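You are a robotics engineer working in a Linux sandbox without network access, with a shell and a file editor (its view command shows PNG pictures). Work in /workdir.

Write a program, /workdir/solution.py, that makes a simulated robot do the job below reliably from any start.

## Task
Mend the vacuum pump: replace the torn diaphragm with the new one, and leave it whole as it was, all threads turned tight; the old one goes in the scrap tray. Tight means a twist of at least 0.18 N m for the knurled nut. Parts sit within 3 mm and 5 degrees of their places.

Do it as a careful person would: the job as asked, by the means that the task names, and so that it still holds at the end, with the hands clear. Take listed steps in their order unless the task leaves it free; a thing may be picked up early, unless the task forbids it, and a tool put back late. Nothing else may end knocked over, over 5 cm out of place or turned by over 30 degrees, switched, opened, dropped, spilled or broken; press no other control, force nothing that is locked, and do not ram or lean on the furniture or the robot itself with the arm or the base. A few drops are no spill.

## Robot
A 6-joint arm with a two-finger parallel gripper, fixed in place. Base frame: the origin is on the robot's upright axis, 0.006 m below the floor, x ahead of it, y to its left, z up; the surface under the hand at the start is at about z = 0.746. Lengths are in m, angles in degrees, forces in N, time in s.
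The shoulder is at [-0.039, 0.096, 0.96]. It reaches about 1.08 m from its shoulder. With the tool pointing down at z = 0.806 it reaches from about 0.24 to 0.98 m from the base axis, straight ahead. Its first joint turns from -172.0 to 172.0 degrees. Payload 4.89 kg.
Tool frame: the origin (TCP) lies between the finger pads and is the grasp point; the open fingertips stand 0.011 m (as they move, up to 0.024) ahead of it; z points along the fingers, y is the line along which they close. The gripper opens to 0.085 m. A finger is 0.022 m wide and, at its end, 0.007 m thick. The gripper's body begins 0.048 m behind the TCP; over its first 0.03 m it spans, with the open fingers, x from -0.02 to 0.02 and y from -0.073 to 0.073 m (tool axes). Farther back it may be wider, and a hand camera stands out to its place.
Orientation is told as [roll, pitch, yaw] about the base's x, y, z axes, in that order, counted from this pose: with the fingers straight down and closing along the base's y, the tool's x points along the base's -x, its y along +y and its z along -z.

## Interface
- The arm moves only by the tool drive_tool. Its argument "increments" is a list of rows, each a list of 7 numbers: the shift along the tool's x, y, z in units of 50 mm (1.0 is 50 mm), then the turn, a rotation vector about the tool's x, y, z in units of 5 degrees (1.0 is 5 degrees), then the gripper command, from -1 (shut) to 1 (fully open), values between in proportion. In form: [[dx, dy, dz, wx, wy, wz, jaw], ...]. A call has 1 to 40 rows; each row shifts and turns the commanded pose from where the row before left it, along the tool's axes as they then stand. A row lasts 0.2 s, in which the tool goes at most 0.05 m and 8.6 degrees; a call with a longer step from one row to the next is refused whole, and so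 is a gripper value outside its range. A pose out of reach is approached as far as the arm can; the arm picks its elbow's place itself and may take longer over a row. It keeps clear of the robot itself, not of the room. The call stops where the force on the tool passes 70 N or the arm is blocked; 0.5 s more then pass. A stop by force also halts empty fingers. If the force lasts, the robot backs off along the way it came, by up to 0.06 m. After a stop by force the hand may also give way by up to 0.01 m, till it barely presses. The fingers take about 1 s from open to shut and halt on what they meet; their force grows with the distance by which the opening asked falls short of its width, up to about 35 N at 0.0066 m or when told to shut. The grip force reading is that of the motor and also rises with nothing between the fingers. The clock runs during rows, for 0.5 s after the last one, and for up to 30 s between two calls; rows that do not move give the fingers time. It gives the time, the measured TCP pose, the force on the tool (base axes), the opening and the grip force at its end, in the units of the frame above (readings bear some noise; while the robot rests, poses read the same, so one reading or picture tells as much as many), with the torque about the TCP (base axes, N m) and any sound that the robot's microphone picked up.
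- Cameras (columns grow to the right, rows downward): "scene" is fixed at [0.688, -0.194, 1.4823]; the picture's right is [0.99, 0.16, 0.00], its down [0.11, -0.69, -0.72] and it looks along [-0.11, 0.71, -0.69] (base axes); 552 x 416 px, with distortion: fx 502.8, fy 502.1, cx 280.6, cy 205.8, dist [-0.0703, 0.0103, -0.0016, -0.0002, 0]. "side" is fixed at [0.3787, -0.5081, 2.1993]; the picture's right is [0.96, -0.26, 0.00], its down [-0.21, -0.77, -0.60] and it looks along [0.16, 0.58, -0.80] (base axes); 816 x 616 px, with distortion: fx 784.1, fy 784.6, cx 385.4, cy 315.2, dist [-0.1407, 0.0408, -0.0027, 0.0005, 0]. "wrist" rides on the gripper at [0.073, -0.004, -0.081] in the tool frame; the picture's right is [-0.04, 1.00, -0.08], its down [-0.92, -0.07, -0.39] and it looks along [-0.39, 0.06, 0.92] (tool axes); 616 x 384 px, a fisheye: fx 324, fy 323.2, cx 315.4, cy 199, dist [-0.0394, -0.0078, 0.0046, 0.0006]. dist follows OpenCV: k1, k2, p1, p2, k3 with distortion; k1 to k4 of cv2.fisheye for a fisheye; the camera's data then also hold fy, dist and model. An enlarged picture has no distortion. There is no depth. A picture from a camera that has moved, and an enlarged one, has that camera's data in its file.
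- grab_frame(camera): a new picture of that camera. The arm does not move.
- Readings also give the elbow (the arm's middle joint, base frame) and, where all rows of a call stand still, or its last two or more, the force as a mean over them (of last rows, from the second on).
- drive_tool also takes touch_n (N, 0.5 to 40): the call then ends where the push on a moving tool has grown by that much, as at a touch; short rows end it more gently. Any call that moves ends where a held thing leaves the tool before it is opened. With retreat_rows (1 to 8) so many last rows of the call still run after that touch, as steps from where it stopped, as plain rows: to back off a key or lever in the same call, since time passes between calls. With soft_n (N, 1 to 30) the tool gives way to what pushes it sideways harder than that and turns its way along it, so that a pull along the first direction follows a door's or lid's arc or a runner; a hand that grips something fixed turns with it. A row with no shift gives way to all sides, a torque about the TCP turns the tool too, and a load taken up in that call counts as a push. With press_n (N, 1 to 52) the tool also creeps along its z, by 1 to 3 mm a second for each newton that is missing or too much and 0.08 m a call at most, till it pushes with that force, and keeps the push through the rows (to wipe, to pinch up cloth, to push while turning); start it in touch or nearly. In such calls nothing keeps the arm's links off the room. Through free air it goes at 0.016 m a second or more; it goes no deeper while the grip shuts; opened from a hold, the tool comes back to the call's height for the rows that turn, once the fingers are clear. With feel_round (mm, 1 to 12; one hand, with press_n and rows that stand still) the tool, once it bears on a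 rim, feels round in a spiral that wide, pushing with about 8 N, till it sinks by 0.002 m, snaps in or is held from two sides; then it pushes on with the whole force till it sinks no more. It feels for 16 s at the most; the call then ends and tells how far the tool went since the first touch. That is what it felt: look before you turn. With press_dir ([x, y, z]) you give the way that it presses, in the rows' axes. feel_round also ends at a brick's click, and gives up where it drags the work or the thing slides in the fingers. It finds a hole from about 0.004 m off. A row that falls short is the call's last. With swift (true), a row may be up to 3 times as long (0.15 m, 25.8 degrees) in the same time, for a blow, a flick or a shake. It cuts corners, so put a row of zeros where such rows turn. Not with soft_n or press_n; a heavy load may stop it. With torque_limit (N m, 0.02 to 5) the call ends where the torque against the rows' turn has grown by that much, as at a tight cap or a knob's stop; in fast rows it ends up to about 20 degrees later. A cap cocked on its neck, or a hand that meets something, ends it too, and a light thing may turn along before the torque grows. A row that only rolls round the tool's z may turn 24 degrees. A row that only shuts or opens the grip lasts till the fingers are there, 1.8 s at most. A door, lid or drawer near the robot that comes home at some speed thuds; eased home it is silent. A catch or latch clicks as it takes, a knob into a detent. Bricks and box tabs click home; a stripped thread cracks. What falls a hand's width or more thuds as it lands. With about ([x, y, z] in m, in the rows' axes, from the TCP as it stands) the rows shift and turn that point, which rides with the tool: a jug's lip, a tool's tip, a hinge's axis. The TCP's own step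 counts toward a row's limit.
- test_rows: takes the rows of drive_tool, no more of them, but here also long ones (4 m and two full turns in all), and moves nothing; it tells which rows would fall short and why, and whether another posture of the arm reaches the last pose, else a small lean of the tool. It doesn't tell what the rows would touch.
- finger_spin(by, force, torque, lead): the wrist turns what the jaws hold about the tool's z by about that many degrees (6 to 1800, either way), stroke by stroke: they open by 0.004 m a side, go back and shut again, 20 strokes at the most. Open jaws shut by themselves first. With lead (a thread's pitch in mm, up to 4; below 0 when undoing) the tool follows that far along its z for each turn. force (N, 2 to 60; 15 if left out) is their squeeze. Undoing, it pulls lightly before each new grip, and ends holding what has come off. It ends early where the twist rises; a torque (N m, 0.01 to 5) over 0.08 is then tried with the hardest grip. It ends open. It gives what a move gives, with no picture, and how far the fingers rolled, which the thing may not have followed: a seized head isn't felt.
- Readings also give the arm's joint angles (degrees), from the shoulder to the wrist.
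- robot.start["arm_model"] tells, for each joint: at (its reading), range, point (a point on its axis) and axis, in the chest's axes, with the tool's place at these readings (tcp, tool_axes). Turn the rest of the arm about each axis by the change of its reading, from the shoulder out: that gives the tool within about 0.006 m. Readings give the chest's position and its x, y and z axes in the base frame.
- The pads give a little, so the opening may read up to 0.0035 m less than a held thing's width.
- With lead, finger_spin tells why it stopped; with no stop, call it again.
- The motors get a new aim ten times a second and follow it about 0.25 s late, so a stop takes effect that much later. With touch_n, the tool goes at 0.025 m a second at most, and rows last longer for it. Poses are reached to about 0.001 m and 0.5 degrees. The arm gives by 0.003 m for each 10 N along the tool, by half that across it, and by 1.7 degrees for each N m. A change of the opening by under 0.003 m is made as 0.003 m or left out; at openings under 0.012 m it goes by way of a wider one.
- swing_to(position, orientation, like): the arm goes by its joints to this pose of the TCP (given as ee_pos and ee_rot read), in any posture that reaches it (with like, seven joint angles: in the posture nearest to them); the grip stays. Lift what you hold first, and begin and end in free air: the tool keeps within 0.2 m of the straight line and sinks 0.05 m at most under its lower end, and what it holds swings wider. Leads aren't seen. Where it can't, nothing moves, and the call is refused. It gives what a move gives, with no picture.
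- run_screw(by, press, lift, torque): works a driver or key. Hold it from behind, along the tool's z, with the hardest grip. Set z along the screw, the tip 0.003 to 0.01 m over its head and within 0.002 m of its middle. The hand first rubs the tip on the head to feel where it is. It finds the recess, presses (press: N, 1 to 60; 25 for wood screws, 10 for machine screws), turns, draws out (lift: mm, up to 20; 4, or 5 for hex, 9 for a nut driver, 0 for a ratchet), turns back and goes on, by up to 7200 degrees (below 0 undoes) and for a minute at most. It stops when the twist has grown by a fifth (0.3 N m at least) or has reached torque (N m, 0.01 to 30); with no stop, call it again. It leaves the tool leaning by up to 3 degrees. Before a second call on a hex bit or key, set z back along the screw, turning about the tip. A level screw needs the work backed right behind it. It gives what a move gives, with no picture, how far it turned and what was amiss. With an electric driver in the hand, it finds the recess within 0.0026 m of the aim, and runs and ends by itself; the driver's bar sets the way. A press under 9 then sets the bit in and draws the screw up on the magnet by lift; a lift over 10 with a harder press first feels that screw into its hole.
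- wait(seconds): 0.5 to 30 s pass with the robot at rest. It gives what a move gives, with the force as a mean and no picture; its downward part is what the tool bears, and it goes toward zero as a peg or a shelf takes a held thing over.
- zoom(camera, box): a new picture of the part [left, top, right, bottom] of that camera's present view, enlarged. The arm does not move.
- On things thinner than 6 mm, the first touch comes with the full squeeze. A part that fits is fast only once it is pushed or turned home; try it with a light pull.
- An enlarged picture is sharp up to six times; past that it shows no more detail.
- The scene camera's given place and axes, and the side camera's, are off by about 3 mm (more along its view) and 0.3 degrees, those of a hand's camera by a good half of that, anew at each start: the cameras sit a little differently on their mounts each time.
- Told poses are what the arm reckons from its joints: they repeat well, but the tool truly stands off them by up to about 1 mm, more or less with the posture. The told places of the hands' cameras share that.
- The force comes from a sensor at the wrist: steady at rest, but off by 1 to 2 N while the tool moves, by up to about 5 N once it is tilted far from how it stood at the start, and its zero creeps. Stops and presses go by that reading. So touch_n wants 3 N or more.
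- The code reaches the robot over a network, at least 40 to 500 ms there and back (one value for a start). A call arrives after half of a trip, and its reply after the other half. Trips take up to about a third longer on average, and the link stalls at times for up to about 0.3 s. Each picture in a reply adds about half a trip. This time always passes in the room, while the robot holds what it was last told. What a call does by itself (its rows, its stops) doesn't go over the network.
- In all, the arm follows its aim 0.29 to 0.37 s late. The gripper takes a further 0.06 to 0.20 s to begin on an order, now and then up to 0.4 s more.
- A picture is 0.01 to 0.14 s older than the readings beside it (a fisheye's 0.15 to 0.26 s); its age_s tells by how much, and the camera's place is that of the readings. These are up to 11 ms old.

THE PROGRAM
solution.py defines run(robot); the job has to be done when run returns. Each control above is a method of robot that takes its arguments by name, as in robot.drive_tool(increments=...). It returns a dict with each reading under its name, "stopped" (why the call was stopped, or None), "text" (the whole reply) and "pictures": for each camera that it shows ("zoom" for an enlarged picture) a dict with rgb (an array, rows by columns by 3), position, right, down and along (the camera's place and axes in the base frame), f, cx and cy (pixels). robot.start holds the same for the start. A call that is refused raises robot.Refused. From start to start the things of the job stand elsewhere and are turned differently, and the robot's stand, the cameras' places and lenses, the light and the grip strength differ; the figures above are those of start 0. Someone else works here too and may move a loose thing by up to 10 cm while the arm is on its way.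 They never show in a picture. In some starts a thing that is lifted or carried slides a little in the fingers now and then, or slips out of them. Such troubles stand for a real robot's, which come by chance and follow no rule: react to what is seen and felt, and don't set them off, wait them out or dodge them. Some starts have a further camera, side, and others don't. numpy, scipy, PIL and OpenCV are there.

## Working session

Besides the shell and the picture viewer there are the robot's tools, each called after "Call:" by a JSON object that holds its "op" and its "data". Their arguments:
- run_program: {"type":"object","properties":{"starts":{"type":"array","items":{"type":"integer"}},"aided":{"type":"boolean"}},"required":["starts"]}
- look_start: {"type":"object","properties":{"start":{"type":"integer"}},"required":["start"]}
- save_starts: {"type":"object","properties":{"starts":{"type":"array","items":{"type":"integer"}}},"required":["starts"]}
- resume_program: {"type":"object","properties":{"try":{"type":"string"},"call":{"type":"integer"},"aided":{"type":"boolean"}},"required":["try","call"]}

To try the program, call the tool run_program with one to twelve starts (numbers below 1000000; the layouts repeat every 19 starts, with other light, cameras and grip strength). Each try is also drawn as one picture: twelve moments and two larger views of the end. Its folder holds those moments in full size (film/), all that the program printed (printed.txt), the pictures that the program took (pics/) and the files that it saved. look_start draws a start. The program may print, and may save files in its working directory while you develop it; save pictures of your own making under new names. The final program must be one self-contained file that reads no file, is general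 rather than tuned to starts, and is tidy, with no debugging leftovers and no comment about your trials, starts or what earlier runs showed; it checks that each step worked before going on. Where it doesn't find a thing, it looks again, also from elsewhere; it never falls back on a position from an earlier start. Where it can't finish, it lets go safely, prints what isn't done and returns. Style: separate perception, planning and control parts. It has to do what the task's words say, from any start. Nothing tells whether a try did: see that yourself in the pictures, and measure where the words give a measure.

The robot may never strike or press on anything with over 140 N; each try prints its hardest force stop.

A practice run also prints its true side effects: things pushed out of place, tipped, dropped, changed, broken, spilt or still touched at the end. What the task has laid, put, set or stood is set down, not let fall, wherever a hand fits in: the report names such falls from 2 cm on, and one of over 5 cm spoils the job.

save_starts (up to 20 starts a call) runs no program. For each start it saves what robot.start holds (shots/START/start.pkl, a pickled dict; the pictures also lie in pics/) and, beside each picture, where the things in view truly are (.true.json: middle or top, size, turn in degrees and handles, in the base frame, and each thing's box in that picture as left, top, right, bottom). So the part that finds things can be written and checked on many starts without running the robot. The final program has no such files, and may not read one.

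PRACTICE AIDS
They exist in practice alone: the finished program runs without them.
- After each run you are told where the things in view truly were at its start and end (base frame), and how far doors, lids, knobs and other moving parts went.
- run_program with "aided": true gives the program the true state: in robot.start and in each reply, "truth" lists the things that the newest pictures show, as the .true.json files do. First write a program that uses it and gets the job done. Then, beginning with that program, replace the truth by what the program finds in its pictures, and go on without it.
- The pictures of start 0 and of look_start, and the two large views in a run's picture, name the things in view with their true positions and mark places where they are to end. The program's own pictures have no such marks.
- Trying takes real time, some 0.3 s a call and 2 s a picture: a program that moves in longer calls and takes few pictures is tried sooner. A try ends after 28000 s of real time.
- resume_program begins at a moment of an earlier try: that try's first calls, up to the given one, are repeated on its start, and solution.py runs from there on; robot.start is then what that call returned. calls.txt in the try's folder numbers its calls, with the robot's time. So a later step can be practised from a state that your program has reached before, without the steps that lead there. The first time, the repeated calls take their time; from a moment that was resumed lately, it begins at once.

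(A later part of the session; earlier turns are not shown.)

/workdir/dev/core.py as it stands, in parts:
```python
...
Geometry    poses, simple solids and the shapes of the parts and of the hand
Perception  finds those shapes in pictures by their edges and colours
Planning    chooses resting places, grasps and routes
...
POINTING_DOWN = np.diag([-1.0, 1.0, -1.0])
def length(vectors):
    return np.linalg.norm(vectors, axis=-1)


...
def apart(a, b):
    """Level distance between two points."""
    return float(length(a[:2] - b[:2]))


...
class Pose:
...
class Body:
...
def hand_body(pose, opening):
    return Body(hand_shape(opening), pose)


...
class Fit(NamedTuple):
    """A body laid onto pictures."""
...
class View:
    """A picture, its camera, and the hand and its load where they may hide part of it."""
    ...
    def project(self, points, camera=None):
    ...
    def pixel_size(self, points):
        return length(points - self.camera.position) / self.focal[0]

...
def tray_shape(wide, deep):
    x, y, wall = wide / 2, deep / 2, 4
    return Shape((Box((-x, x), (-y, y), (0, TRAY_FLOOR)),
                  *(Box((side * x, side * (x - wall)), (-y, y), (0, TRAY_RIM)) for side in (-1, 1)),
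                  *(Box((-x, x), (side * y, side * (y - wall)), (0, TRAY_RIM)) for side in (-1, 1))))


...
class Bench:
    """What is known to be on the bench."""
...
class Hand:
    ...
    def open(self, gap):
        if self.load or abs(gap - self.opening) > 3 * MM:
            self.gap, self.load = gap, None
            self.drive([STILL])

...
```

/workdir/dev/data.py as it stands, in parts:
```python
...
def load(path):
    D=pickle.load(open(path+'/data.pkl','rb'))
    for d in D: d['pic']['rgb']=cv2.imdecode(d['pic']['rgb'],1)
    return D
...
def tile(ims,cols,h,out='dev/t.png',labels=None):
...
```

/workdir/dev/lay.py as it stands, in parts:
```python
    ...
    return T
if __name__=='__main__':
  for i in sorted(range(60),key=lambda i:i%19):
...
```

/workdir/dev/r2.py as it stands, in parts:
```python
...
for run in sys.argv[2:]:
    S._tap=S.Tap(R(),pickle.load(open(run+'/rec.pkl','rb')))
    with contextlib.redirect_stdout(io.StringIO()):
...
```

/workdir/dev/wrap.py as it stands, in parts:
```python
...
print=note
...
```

```bash
cd /workdir && cat > dev/lg.sh <<'E'
#!/bin/bash
# lg.sh run from-pattern [n]
grep -v '^  ' runs/$1/printed.txt | awk "/$2/{f=1} f" | grep -v '^# near' | sed -e 's/ moved \[[^]]*\]//' -e 's/; trying again//' -e 's/^# \([a-z_]*\) [0-9.]*s/\1/' | cut -c1-${4:-190} | head -${3:-30}
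E
chmod +x dev/lg.sh; for s in 9 11 15; do echo == $s; dev/lg.sh 014_start$s 'first nut off' 18 | grep -v -E '^(=====|# pick)'; done
```

```text
== 9
inspect motor-side nut [0.6854, 0.2913, 0.8172] home [-0.1, 0.3, -1.5] tilt 0.0 err [-0.6, 0.3, -1.9] true tilt 0
!! motor-side nut: it slipped out of the fingers
around (126.0, 0.9, [0.755, 0.274, 0.749], 112.0) TRUE [([0.662, 0.332, 0.004], 65), ([0.737, 0.238, 0.831], 0)]
around TRUE [([0.662, 0.332, 0.004], 65), ([0.737, 0.238, 0.831], 0)]
inspect motor-side nut NONE
around TRUE [([0.662, 0.332, 0.004], 65), ([0.737, 0.238, 0.831], 0)]
around TRUE [([0.662, 0.332, 0.004], 65), ([0.737, 0.238, 0.831], 0)]
around TRUE [([0.662, 0.332, 0.004], 65), ([0.737, 0.238, 0.831], 0)]
around (21.0, 0.6, [0.654, 0.343, 0.743], 0.0) TRUE [([0.662, 0.332, 0.004], 65), ([0.737, 0.238, 0.831], 0)]
around TRUE [([0.662, 0.332, 0.004], 65), ([0.737, 0.238, 0.831], 0)]
inspect motor-side nut NONE
around TRUE [([0.662, 0.332, 0.004], 65), ([0.737, 0.238, 0.831], 0)]
around TRUE [([0.662, 0.332, 0.004], 65), ([0.737, 0.238, 0.831], 0)]
around TRUE [([0.662, 0.332, 0.004], 65), ([0.737, 0.238, 0.831], 0)]
around (60.0, 0.57, [0.842, 0.46, 0.751], 112.0) TRUE [([0.662, 0.332, 0.004], 65), ([0.737, 0.238, 0.831], 0)]
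around (67.0, 0.59, [0.847, 0.455, 0.742], 66.0) TRUE [([0.662, 0.332, 0.004], 65), ([0.737, 0.238, 0.831], 0)]
== 11
inspect motor-side nut [0.5894, -0.1069, 0.8118] home [-0.0, 0.2, -0.2] tilt 0.0 err [0.4, 0.1, -1.2] true tilt 0
!! motor-side nut: it slipped out of the fingers
around (143.0, 0.67, [0.564, -0.151, 0.819], 99.0) (54.0, 0.56, [0.401, -0.138, 0.743], 66.0) (34.0, 0.6, [0.574, -0.051, 0.744], 90.0) TRUE [([0.401, -0.138, 0.743], 65), ([0.606, -0.173, 0
around TRUE [([0.401, -0.138, 0.743], 65), ([0.606, -0.173, 0.823], 0)]
inspect motor-side nut NONE
around (214.0, 0.75, [0.401, -0.138, 0.743], 66.0) TRUE [([0.401, -0.138, 0.743], 65), ([0.606, -0.173, 0.823], 0)]
inspect motor-side nut [0.4108, -0.1358, 0.7386] home [5.3, -180.7, -73.4] tilt 66.0 err [0.2, -0.3, 0.1] true tilt 65
inspect hose-side nut [0.606, -0.173, 0.81] home [-0.2, -0.0, -2.0] tilt 0.0 err [-0.0, 0.0, -2.1] true tilt 0
!! hose-side nut: it slipped out of the fingers
around (217.0, 0.8, [0.511, -0.162, 0.743], 0.0) TRUE [([0.401, -0.138, 0.743], 65), ([0.51, -0.162, 0.743], 0)]
around TRUE [([0.401, -0.138, 0.743], 65), ([0.455, -0.18, 0.743], 0)]
inspect hose-side nut NONE
around TRUE [([0.401, -0.138, 0.743], 65), ([0.455, -0.18, 0.743], 0)]
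around TRUE [([0.401, -0.138, 0.743], 65), ([0.455, -0.18, 0.743], 0)]
== 15
inspect motor-side nut [0.6019, -0.017, 0.814] home [-0.2, 0.6, -0.8] tilt 0.0 err [0.9, 0.0, -1.4] true tilt 0
!! motor-side nut: it slipped out of the fingers
around (109.0, 0.66, [0.568, -0.054, 0.821], 100.0) (80.0, 0.6, [0.538, -0.039, 0.742], 66.0) TRUE [([0.538, -0.039, 0.742], 65), ([0.61, -0.089, 0.829], 0)]
around (197.0, 0.76, [0.539, -0.039, 0.739], 66.0) TRUE [([0.538, -0.039, 0.742], 65), ([0.61, -0.089, 0.829], 0)]
inspect motor-side nut [0.5284, -0.0359, 0.7347] home [18.3, -73.1, -80.1] tilt 66.0 err [0.6, 0.0, -2.6] true tilt 65
inspect hose-side nut [0.6103, -0.0893, 0.8157] home [0.2, 0.2, 0.9] tilt 0.0 err [0.3, -0.3, -1.7] true tilt 0
!! hose-side nut: it slipped out of the fingers
around TRUE [([0.538, -0.039, 0.742], 65), ([0.601, -0.075, 0.827], 65)]
around TRUE [([0.538, -0.039, 0.742], 65), ([0.601, -0.075, 0.827], 65)]
around (84.0, 0.79, [0.594, 0.037, 0.739], 85.0) TRUE [([0.538, -0.039, 0.742], 65), ([0.601, -0.075, 0.827], 65)]
around TRUE [([0.538, -0.039, 0.742], 65), ([0.601, -0.075, 0.827], 65)]
inspect hose-side nut NONE
around TRUE [([0.538, -0.039, 0.742], 65), ([0.601, -0.075, 0.827], 65)]
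around TRUE [([0.538, -0.039, 0.742], 65), ([0.601, -0.075, 0.827], 65)]
```

```bash
cd /workdir && cat > dev/cases.py <<'E'
import sys,pickle,glob,time; sys.path.insert(0,'dev')
from core import *
import core
from data import tile,overlay
def body(b): return b and Body(getattr(core,b[0]) if isinstance(b[0],str) else tray_shape(*b[0]),Pose(b[1],b[2]),b[3])
def centre_of(b): o=b.outline; return (o.min(0)+o.max(0))/2
def collect(pat,out):
    C=[]
    for run in sorted(glob.glob('runs/'+pat)):
        rec=pickle.load(open(run+'/rec.pkl','rb'))
        for j,c in enumerate(pickle.load(open(run+'/cases.pkl','rb'))):
            c['id']='%s.%d'%(run[5:].replace('_start','-'),j); c['pics']=[]
            key=c['part'].split()[-1] if 'diaph' not in c['part'] else c['part']
            tr=[]
            for i in c['calls']:
                o=[o for _,_,o in rec[:i] if 'ee_pos' in o][-1]; c['pics'].append((rec[i][2]['pictures']['zoom'],o['ee_pos'],o['ee_rot'],o['opening']))
                tr.append([t for t in (o.get('truth') or [])+(rec[i][2].get('truth') or []) if key in t['name']])
            others=[body(b) for (b,l),n in zip(c['parts'],('motor-side nut','hose-side nut')) if n!=c['part'] and not l] if key=='nut' else []
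            T=[t for t in tr[1] if not any(length(centre_of(b)-t['centre'])<0.012 for b in others)]
            t=min(T,key=lambda t:apart(np.array(t['centre']),c['centre']),default=None)
            c['moved']=bool(t) and not any(length(np.subtract(u['centre'],t['centre']))<0.003 for u in tr[0])
            c['true']=t; c['all']=tr[1]; c['inside']=bool(t) and apart(np.array(t['centre']),c['centre'])<c['radius'] and t['centre'][2]>0.7
            C.append(c)
    pickle.dump(C,open(out,'wb')); return C
def setup(c):
    B=Bench(body(c['pump'])); B.tray=body(c['tray'])
    for p,(b,l) in zip((*B.nuts,B.head,B.torn,B.new),c['parts']):
        p.body,p.lost=body(b),l
        if p.name==c['part']: part=p
    V=[View(dict(p,rgb=cv2.imdecode(p['rgb'],1)),Pose(*c['corr']),[hand_body(Pose(np.array(pos),Rotation.from_euler('xyz',rot,degrees=True).as_matrix()@POINTING_DOWN),op)]) for p,pos,rot,op in c['pics']]
    return V,B,part
def verdict(c,fits):
    t=c['true']; ok=[i for i,f in enumerate(fits) if t and length(centre_of(f.body)-t['centre'])<0.009]
    if c['inside'] and not c['moved']:
        if not ok: return 'MISS'
        if abs(fits[ok[0]].body.tilt-t['tilt'])>9: return 'TILT'
        return 'ok' if ok[0]==0 else 'RANK'
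    return 'none' if not fits else 'ok+' if ok[:1]==[0] else 'FALSE'
if __name__=='__main__':
    C=collect(sys.argv[1],sys.argv[2]); from collections import Counter; N=Counter()
    for c in C:
        fits=[Fit(m,body(b),s) for m,b,s in c['found']]; v=verdict(c,fits); N[c['part'].split()[-1],c['radius'],v]+=1
        if v in('MISS','TILT') or (v=='FALSE' and c['radius']<.05): print(c['id'],c['part'],c['radius'],v,c['true'] and (c['true']['centre'],c['true']['tilt']),[(f.merit,round(f.support,2),round(f.body.tilt)) for f in fits[:2]])
    print(sorted(N.items()))
E
python dev/cases.py '014_*' dev/cases014.pkl
```

```text
014-0.0 motor-side nut 0.14 MISS ([0.538, 0.285, 0.756], 65) []
014-0.3 motor-side nut 0.03 FALSE ([0.538, 0.285, 0.756], 65) [(94.0, 0.61, 109)]
014-0.4 hose-side nut 0.14 MISS ([0.581, 0.387, 0.757], 90) []
014-0.5 hose-side nut 0.14 MISS ([0.581, 0.387, 0.757], 90) [(158.0, 0.69, 66), (137.0, 0.8, 112)]
014-0.9 torn diaphragm 0.14 MISS ([0.712, 0.423, 0.763], 129) []
014-13.7 torn diaphragm 0.14 TILT ([0.667, -0.141, 0.801], 0) [(53.0, 0.64, 171)]
014-13.15 pump head 0.14 TILT ([0.506, -0.305, 0.757], 0) [(370.0, 0.68, 180)]
014-13.24 hose-side nut 0.03 FALSE ([0.691, 0.251, 0.017], 180) [(37.0, 0.66, 82)]
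014-13.65 hose-side nut 0.03 FALSE ([0.691, 0.251, 0.017], 180) [(16.0, 0.57, 45)]
014-13.73 hose-side nut 0.03 FALSE ([0.691, 0.251, 0.017], 180) [(38.0, 0.67, 82)]
014-14.2 hose-side nut 0.14 MISS ([0.396, 0.543, 0.745], 57) [(46.0, 0.59, 174)]
014-14.6 hose-side nut 0.03 FALSE ([0.396, 0.543, 0.745], 57) [(107.0, 0.62, 112), (49.0, 0.64, 72)]
014-14.18 pump head 0.14 MISS ([0.394, 0.488, 0.746], 0) []
014-14.23 hose-side nut 0.03 FALSE ([0.392, 0.544, 0.745], 61) [(81.0, 0.6, 66), (60.0, 0.64, 73)]
014-14.24 hose-side nut 0.03 FALSE ([0.392, 0.544, 0.745], 61) [(184.0, 0.7, 112), (77.0, 0.6, 66)]
014-14.25 hose-side nut 0.03 FALSE ([0.392, 0.544, 0.745], 61) [(60.0, 0.58, 68)]
014-14.28 hose-side nut 0.03 FALSE ([0.392, 0.544, 0.745], 61) [(126.0, 0.64, 112), (48.0, 0.58, 66)]
014-14.29 hose-side nut 0.03 FALSE ([0.392, 0.544, 0.745], 61) [(102.0, 0.78, 112), (94.0, 0.66, 117)]
014-14.30 hose-side nut 0.03 FALSE ([0.392, 0.544, 0.745], 61) [(122.0, 0.79, 92)]
014-14.31 hose-side nut 0.03 FALSE ([0.392, 0.544, 0.745], 61) [(78.0, 0.66, 112)]
014-14.32 hose-side nut 0.03 FALSE ([0.392, 0.544, 0.745], 61) [(182.0, 0.71, 71), (63.0, 0.58, 66)]
014-14.33 hose-side nut 0.03 FALSE ([0.392, 0.544, 0.745], 61) [(175.0, 0.81, 72)]
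014-14.34 hose-side nut 0.03 FALSE ([0.392, 0.544, 0.745], 61) [(28.0, 0.6, 45)]
014-14.35 hose-side nut 0.03 FALSE ([0.392, 0.544, 0.745], 61) [(79.0, 0.64, 72), (53.0, 0.57, 62)]
014-14.38 hose-side nut 0.03 FALSE ([0.392, 0.544, 0.745], 61) [(104.0, 0.61, 112), (92.0, 0.6, 118)]
014-14.39 hose-side nut 0.03 FALSE ([0.392, 0.544, 0.745], 61) [(210.0, 0.93, 70)]
014-14.42 hose-side nut 0.03 FALSE ([0.392, 0.544, 0.745], 61) [(110.0, 0.62, 112), (85.0, 0.59, 117)]
014-14.43 hose-side nut 0.03 FALSE ([0.392, 0.544, 0.745], 61) [(143.0, 0.68, 116), (137.0, 0.87, 108)]
014-14.44 hose-side nut 0.03 FALSE ([0.392, 0.544, 0.745], 61) [(132.0, 0.7, 71), (50.0, 0.58, 97)]
014-14.49 hose-side nut 0.03 FALSE None [(296.0, 0.81, 180)]
014-15.2 hose-side nut 0.14 MISS ([0.601, -0.075, 0.827], 65) []
014-18.17 motor-side nut 0.03 FALSE ([0.371, -0.313, 0.757], 90) [(13.0, 0.55, 160)]
014-18.18 motor-side nut 0.03 FALSE ([0.371, -0.313, 0.757], 90) [(29.0, 0.58, 90)]
014-20.5 pump head 0.03 FALSE None [(438.0, 0.81, 180)]
014-20.7 torn diaphragm 0.03 FALSE None [(30.0, 0.56, 138)]
014-20.8 torn diaphragm 0.03 FALSE None [(42.0, 0.59, 177)]
014-20.9 torn diaphragm 0.03 FALSE None [(119.0, 0.67, 136)]
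014-24.7 torn diaphragm 0.14 MISS ([0.575, -0.22, 0.809], 0) []
014-24.10 torn diaphragm 0.03 TILT ([0.647, -0.344, 0.763], 3) [(41.0, 0.58, 162)]
014-24.11 new diaphragm 0.14 MISS ([0.575, -0.22, 0.809], 0) []
014-4.10 pump head 0.14 MISS ([0.477, -0.401, 0.777], 33) []
014-6.4 pump head 0.14 TILT ([0.041, 0.389, 0.753], 180) [(501.0, 0.75, 0)]
014-9.11 motor-side nut 0.03 FALSE ([0.662, 0.332, 0.004], 65) [(67.0, 0.59, 66)]
014-9.12 hose-side nut 0.14 MISS ([0.579, 0.186, 0.745], 90) [(52.0, 0.64, 112)]
014-9.14 hose-side nut 0.14 MISS ([0.579, 0.186, 0.745], 90) []
[(('diaphragm', 0.03, 'FALSE'), 3), (('diaphragm', 0.03, 'TILT'), 1), (('diaphragm', 0.03, 'none'), 1), (('diaphragm', 0.03, 'ok'), 19), (('diaphragm', 0.03, 'ok+'), 1), (('diaphragm', 0.14, 'FALSE'), 2), (('diaphragm', 0.14, 'MISS'), 3), (('diaphragm', 0.14, 'TILT'), 1), (('diaphragm', 0.14, 'none'), 16), (('diaphragm', 0.14, 'ok'), 12), (('diaphragm', 0.14, 'ok+'), 2), (('head', 0.03, 'FALSE'), 1), (('head', 0.03, 'none'), 2), (('head', 0.03, 'ok'), 16), (('head', 0.14, 'FALSE'), 2), (('head', 0.14, 'MISS'), 2), (('head', 0.14, 'TILT'), 2), (('head', 0.14, 'none'), 9), (('head', 0.14, 'ok'), 12), (('head', 0.14, 'ok+'), 3), (('nut', 0.03, 'FALSE'), 25), (('nut', 0.03, 'none'), 43), (('nut', 0.03, 'ok'), 26), (('nut', 0.03, 'ok+'), 1), (('nut', 0.14, 'FALSE'), 38), (('nut', 0.14, 'MISS'), 7), (('nut', 0.14, 'RANK'), 3), (('nut', 0.14, 'none'), 65), (('nut', 0.14, 'ok'), 22), (('nut', 0.14, 'ok+'), 2)]
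```

```bash
cd /workdir && cat > dev/show.py <<'E'
from cases import *
C={c['id']:c for f in glob.glob('dev/cases0*.pkl') for c in pickle.load(open(f,'rb'))}
ims=[];L=[]
for k in sys.argv[2:]:
    c=C[k]; V,B,part=setup(c); p=np.array(c['true']['centre'])
    for v in V:
        u=v.project(p); r=int(max(2.2*part.home.radius,0.04)/v.pixel_size(p)) if part is not B.head else int(.09/v.pixel_size(p))
        im=cv2.getRectSubPix((255*(v.rgb/255)**.8).astype(np.uint8),(2*r,2*r),tuple(map(float,u))); ims.append(im); L.append(k[4:]+' %d'%c['true']['tilt'])
tile(ims,int(sys.argv[1]),250,labels=L)
E
python dev/show.py 6 014-0.0 014-0.4 014-14.2 014-14.6 014-15.2 014-9.12 014-0.9 014-4.10 014-14.18
```

```text
(no output)
```

View /workdir/dev/t.png

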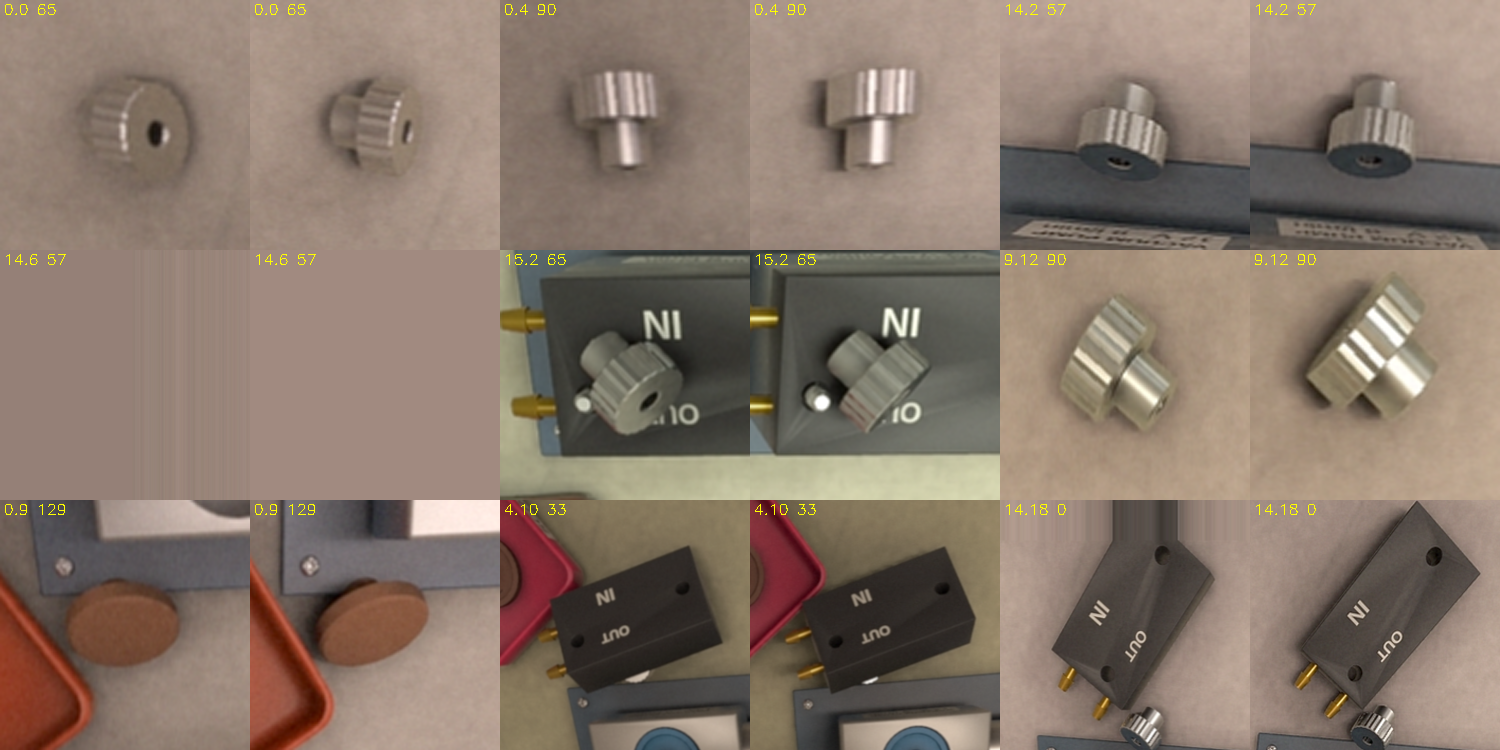

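```bash
cd /workdir && ls && wc -l src/*.py && cat build.sh && cat src/1_geometry.py src/2_shapes.py
```

```text
build.sh
dev
pics
runs
shots
solution.py
src
start0
  287 src/1_geometry.py
   48 src/2_shapes.py
  266 src/3_vision.py
  300 src/4_finders.py
  233 src/5_planning.py
  167 src/6_control.py
  385 src/7_job.py
 1686 total
#!/bin/bash
# build.sh [dev [extra.py...]]
cd /workdir; cat src/[1-7]_*.py > dev/core.py
if [ "$1" = dev ]; then shift; cat dev/core.py dev/wrap.py "$@" > solution.py; else cp dev/core.py solution.py; fi
python -c "import ast;ast.parse(open('solution.py').read())"; python -m pyflakes dev/core.py 2>/dev/null; wc -l solution.py
"""Mend the vacuum pump: nuts off, head off, swap the diaphragm, head on, nuts tight.

Geometry    poses, simple solids and the shapes of the parts and of the hand
Perception  finds those shapes in pictures by their edges and colours
Planning    chooses resting places, grasps and routes
Control     moves the hand, feels for contact and turns threads
Job         the steps of the repair, each one checked before the next

Lengths are in metres and angles in degrees; shapes are drawn in millimetres.
"""
from copy import copy
from dataclasses import dataclass, field, replace
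from functools import cached_property, lru_cache
from itertools import chain, product
from typing import NamedTuple

import cv2
import numpy as np
from scipy import ndimage
from scipy.spatial.transform import Rotation


class Trouble(Exception):
    """A step that could not be done."""


class Mishap(Trouble):
    """Something went wrong that a new look and another attempt may put right."""


class Dropped(Mishap):
    def __init__(self, body):
        super().__init__("it slipped out of the fingers")
        self.body = body


# ======================================================================================
# Geometry
# ======================================================================================

MM = 0.001
SKIN = 0.1                  # a solid hides only what lies behind more than this much of it
X, Y, UP = np.eye(3)
POINTING_DOWN = np.diag([-1.0, 1.0, -1.0])


def length(vectors):
    return np.linalg.norm(vectors, axis=-1)


def unit(vectors):
    return vectors / np.maximum(length(vectors), 1e-12)[..., None]


def turn(axis, degrees=1.0):
    return Rotation.from_rotvec(np.multiply(axis, degrees), degrees=True).as_matrix()


def turn_vector(axes):
    return Rotation.from_matrix(axes).as_rotvec(degrees=True)


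def heading(vector):
    return np.degrees(np.arctan2(vector[1], vector[0]))


def wrap(degrees):
    return (degrees + 180.0) % 360.0 - 180.0


def at_height(point, z):
    return np.array([point[0], point[1], z])


def apart(a, b):
    """Level distance between two points."""
    return float(length(a[:2] - b[:2]))


def grid(centre, radius, spacing):
    """Level points that cover a square round centre, the nearest first."""
    count = int(round(radius / spacing))
    steps = spacing * np.arange(-count, count + 1)
    return sorted((centre + x * X + y * Y for x, y in product(steps, steps)),
                  key=lambda point: apart(point, centre))


def hand_down(yaw):
    return turn(UP, yaw) @ POINTING_DOWN


def tool_yaw(pose):
    return heading(pose.axes[:, 1]) - 90.0


def misfit(pose, other):
    """The distance and the angle between two poses."""
    return length(pose.position - other.position), length(turn_vector(pose.axes.T @ other.axes))


@dataclass(frozen=True, eq=False)
class Pose:
    position: np.ndarray
    axes: np.ndarray

    def __matmul__(self, other):
        return Pose(self.apply(other.position), self.axes @ other.axes)

    def apply(self, points):
        return np.asarray(points) @ self.axes.T + self.position

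    def local(self, points):
        return (points - self.position) @ self.axes

    def inverse(self):
        return Pose(-self.position @ self.axes, self.axes.T)

    def shifted(self, offset):
        return Pose(self.position + offset, self.axes)

    def at_height(self, z):
        return Pose(at_height(self.position, z), self.axes)


class Box:
    def __init__(self, x, y, z):
        self.spans = np.array([sorted(x), sorted(y), sorted(z)], float)

    def distance(self, points):
        beyond = np.maximum(self.spans[:, 0] - points, points - self.spans[:, 1])
        return length(np.maximum(beyond, 0)) + np.minimum(beyond.max(axis=-1), 0)

    def blocks(self, points, sights):
        enter, leave = crossing(points, sights, self.spans[:, 0] + SKIN, self.spans[:, 1] - SKIN)
        return np.maximum(enter.max(axis=1), 0) < np.minimum(leave.min(axis=1), 1)

    def edges(self, eye):
        corners = np.array(list(product(*self.spans)))
        return [line(corners[i], corners[i + bit])
                for i in range(8) for bit in (1, 2, 4) if not i & bit]


class Cylinder:
    def __init__(self, foot, top, radius):
        self.foot, self.top, self.radius = np.array(foot, float), np.array(top, float), radius
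        self.axis, self.height = unit(self.top - self.foot), length(self.top - self.foot)

    def distance(self, points):
        along = (points - self.foot) @ self.axis
        radial = length(points - self.foot - along[..., None] * self.axis) - self.radius
        axial = np.maximum(-along, along - self.height)
        return (np.hypot(np.maximum(radial, 0), np.maximum(axial, 0))
                + np.minimum(np.maximum(radial, axial), 0))

    def blocks(self, points, sights):
        along, climb = (points - self.foot) @ self.axis, sights @ self.axis
        enter, leave = crossing(along, climb, SKIN, self.height - SKIN)
        out, way = points - self.foot - np.outer(along, self.axis), sights - np.outer(climb, self.axis)
        speed = np.maximum(length(way), 1e-9)
        nearest = -(out * way).sum(axis=1) / speed ** 2
        room = (self.radius - SKIN) ** 2 - length(out + nearest[:, None] * way) ** 2
        half = np.sqrt(np.maximum(room, 0)) / speed
        return (np.maximum(np.maximum(enter, nearest - half), 0)
                < np.minimum(np.minimum(leave, nearest + half), 1))

    def edges(self, eye):
        found = [ring(end, self.radius, self.axis) for end in (self.foot, self.top)]
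        across = np.cross(self.axis, eye - self.foot)
        if length(across) > 2 * self.radius:
            front = self.radius / length(across)
            for side in (-1, 1):
                rim = self.radius * (side * np.sqrt(1 - front ** 2) * unit(across)
                                     + front * np.cross(unit(across), self.axis))
                found.append(line(self.foot + rim, self.top + rim))
        return found


def crossing(start, way, low, high):
    """The multiples of way at which a ray from start enters and leaves the span."""
    way = np.where(np.abs(way) < 1e-9, 1e-9, way)
    return np.sort([(low - start) / way, (high - start) / way], axis=0)


def line(start, end):
    """Points along an edge, and the edge's direction at each."""
    count = int(np.clip(length(end - start), 3, 50))
    share = (np.arange(count)[:, None] + 0.5) / count
    return start + share * (end - start), np.tile(unit(end - start), (count, 1))


def ring(centre, radius, axis=UP):
    """Points round a circular edge, and the edge's direction at each."""
    angles = np.linspace(0, 2 * np.pi, int(np.clip(7 * radius, 29, 97)), endpoint=False)[:, None]
    first = unit(np.cross(Y, axis))
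    outward = np.cos(angles) * first + np.sin(angles) * np.cross(axis, first)
    return np.asarray(centre) + radius * outward, np.cross(axis, outward)


def post(x, y, z, radius):
    return Cylinder((x, y, z[0]), (x, y, z[1]), radius)


@dataclass(frozen=True, eq=False)
class Shape:
    solids: tuple
    marks: tuple = ()       # edges within faces: bores and grooves

    @cached_property
    def outline(self):
        return self.edges(np.zeros(3))[0]

    def distance(self, points):
        return np.min([solid.distance(points) for solid in self.solids], axis=0)

    def blocks(self, points, eye):
        return np.any([solid.blocks(points, eye - points) for solid in self.solids], axis=0)

    def edges(self, eye):
        curves = [curve for solid in self.solids for curve in solid.edges(eye)] + list(self.marks)
        return tuple(np.vstack(column) for column in zip(*curves))


@dataclass(frozen=True, eq=False)
class Body:
    shape: Shape
    pose: Pose
    scale: float = MM       # metres for each unit of the shape

    def at(self, x, y, z):
        return self.pose.apply(self.scale * np.array([x, y, z]))

    def local(self, points):
        return self.pose.local(points) / self.scale

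    def distance(self, points):
        return self.scale * self.shape.distance(self.local(points))

    def hides(self, points, eye):
        return self.shape.blocks(self.local(points), self.local(eye))

    def moved(self, pose):
        return replace(self, pose=pose)

    def shifted(self, offset):
        return self.moved(self.pose.shifted(offset))

    def lying(self, axes, spot):
        """The body turned to these axes and resting on a level top, its middle over spot."""
        turned = self.moved(Pose(np.zeros(3), axes))
        return turned.shifted(spot - turned.foot)

    def carrying(self, shape, x=0.0, y=0.0, z=0.0):
        return Body(shape, Pose(self.at(x, y, z), self.pose.axes), self.scale)

    @property
    def position(self):
        return self.pose.position

    @property
    def outline(self):
        return self.pose.apply(self.scale * self.shape.outline)

    @property
    def middle(self):
        return self.at(0, 0, self.shape.outline[:, 2].max() / 2)

    @property
    def top(self):
        return at_height(self.middle, self.outline[:, 2].max())

    @property
    def foot(self):
        return at_height(self.middle, self.outline[:, 2].min())

    @property
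    def radius(self):
        return float(length(self.outline - self.middle).max())

    @property
    def yaw(self):
        return heading(self.pose.axes[:, 0])

    @property
    def tilt(self):
        return np.degrees(np.arccos(np.clip(self.pose.axes[2, 2], -1, 1)))


# The pump's own frame: on the bench under the diaphragm, x from the motor to the hose barbs.
STUDS = ((-34.0, 0.0), (34.0, 8.0))
SEAT_Z, DECK_Z, TOP_Z, STUD_Z = 50.0, 57.0, 81.0, 92.0
TRAY_FLOOR, TRAY_RIM = 4.0, 23.0

CASTINGS = (Box((-125, 75), (-45, 45), (0, 3)), Box((-45, 45), (-26, 26), (11, DECK_Z)),
            Cylinder((-101, 0, 33), (-45, 0, 33), 18))
PUMP = Shape(
    (*CASTINGS, *(post(x, y, (DECK_Z, STUD_Z), 2.3) for x, y in STUDS)),
    (ring((0, 0, DECK_Z), 21.5),))
WHOLE_PUMP = Shape(
    (*CASTINGS, Box((-45, 45), (-26, 26), (DECK_Z, TOP_Z)),
     *(post(x, y, (TOP_Z + 11, TOP_Z + 22), 12.25) for x, y in STUDS)))
HEAD = Shape(
    (Box((-45, 45), (-26, 26), (0, 24)),
     *(Cylinder((44, y, 12), (61, y, 12), 3.0) for y in (-13, 13))),
    tuple(ring((x, y, z), 3.6) for x, y in STUDS for z in (0, 24)))
NUT = Shape(
    (post(0, 0, (0, 12), 7.5), post(0, 0, (11, 22), 12.25)),
    tuple(ring((0, 0, z), 3.8) for z in (0, 22)))
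DIAPHRAGM = Shape(
    (post(0, 0, (0, 6.8), 20), post(0, 0, (5, 19.3), 7)),
    (ring((0, 0, 6.8), 17),))


def tip_reach(opening):
    """How far the fingertips stand ahead of the TCP."""
    return 0.024 - 0.013 * (max(opening - 0.010, 0) / 0.075) ** 2


@lru_cache(maxsize=8)
def hand_shape(opening):
    """Palm, wrist, camera, fingers and knuckles."""
    gap, tip = opening / MM / 2, tip_reach(opening) / MM
    solids = [Box((-20, 20), (-45 - 0.7 * gap, 45 + 0.7 * gap), (-80, -48)),
              post(0, 0, (-170, -78), 45), post(0, 0, (-300, -170), 62),
              Box((35, 105), (-25, 25), (-125, -85))]
    for side in (-1, 1):
        solids += [Box((-11.5, 11.5), (side * gap, side * (gap + 8)), (tip - 39, tip)),
                   Box((-9, 9), (side * gap, side * (gap + 15)), (tip - 39, tip - 6)),
                   Box((-20, 20), (side * gap, side * (gap + 36)), (-50, tip - 36))]
    return Shape(tuple(solids))


def hand_body(pose, opening):
    return Body(hand_shape(opening), pose)
```

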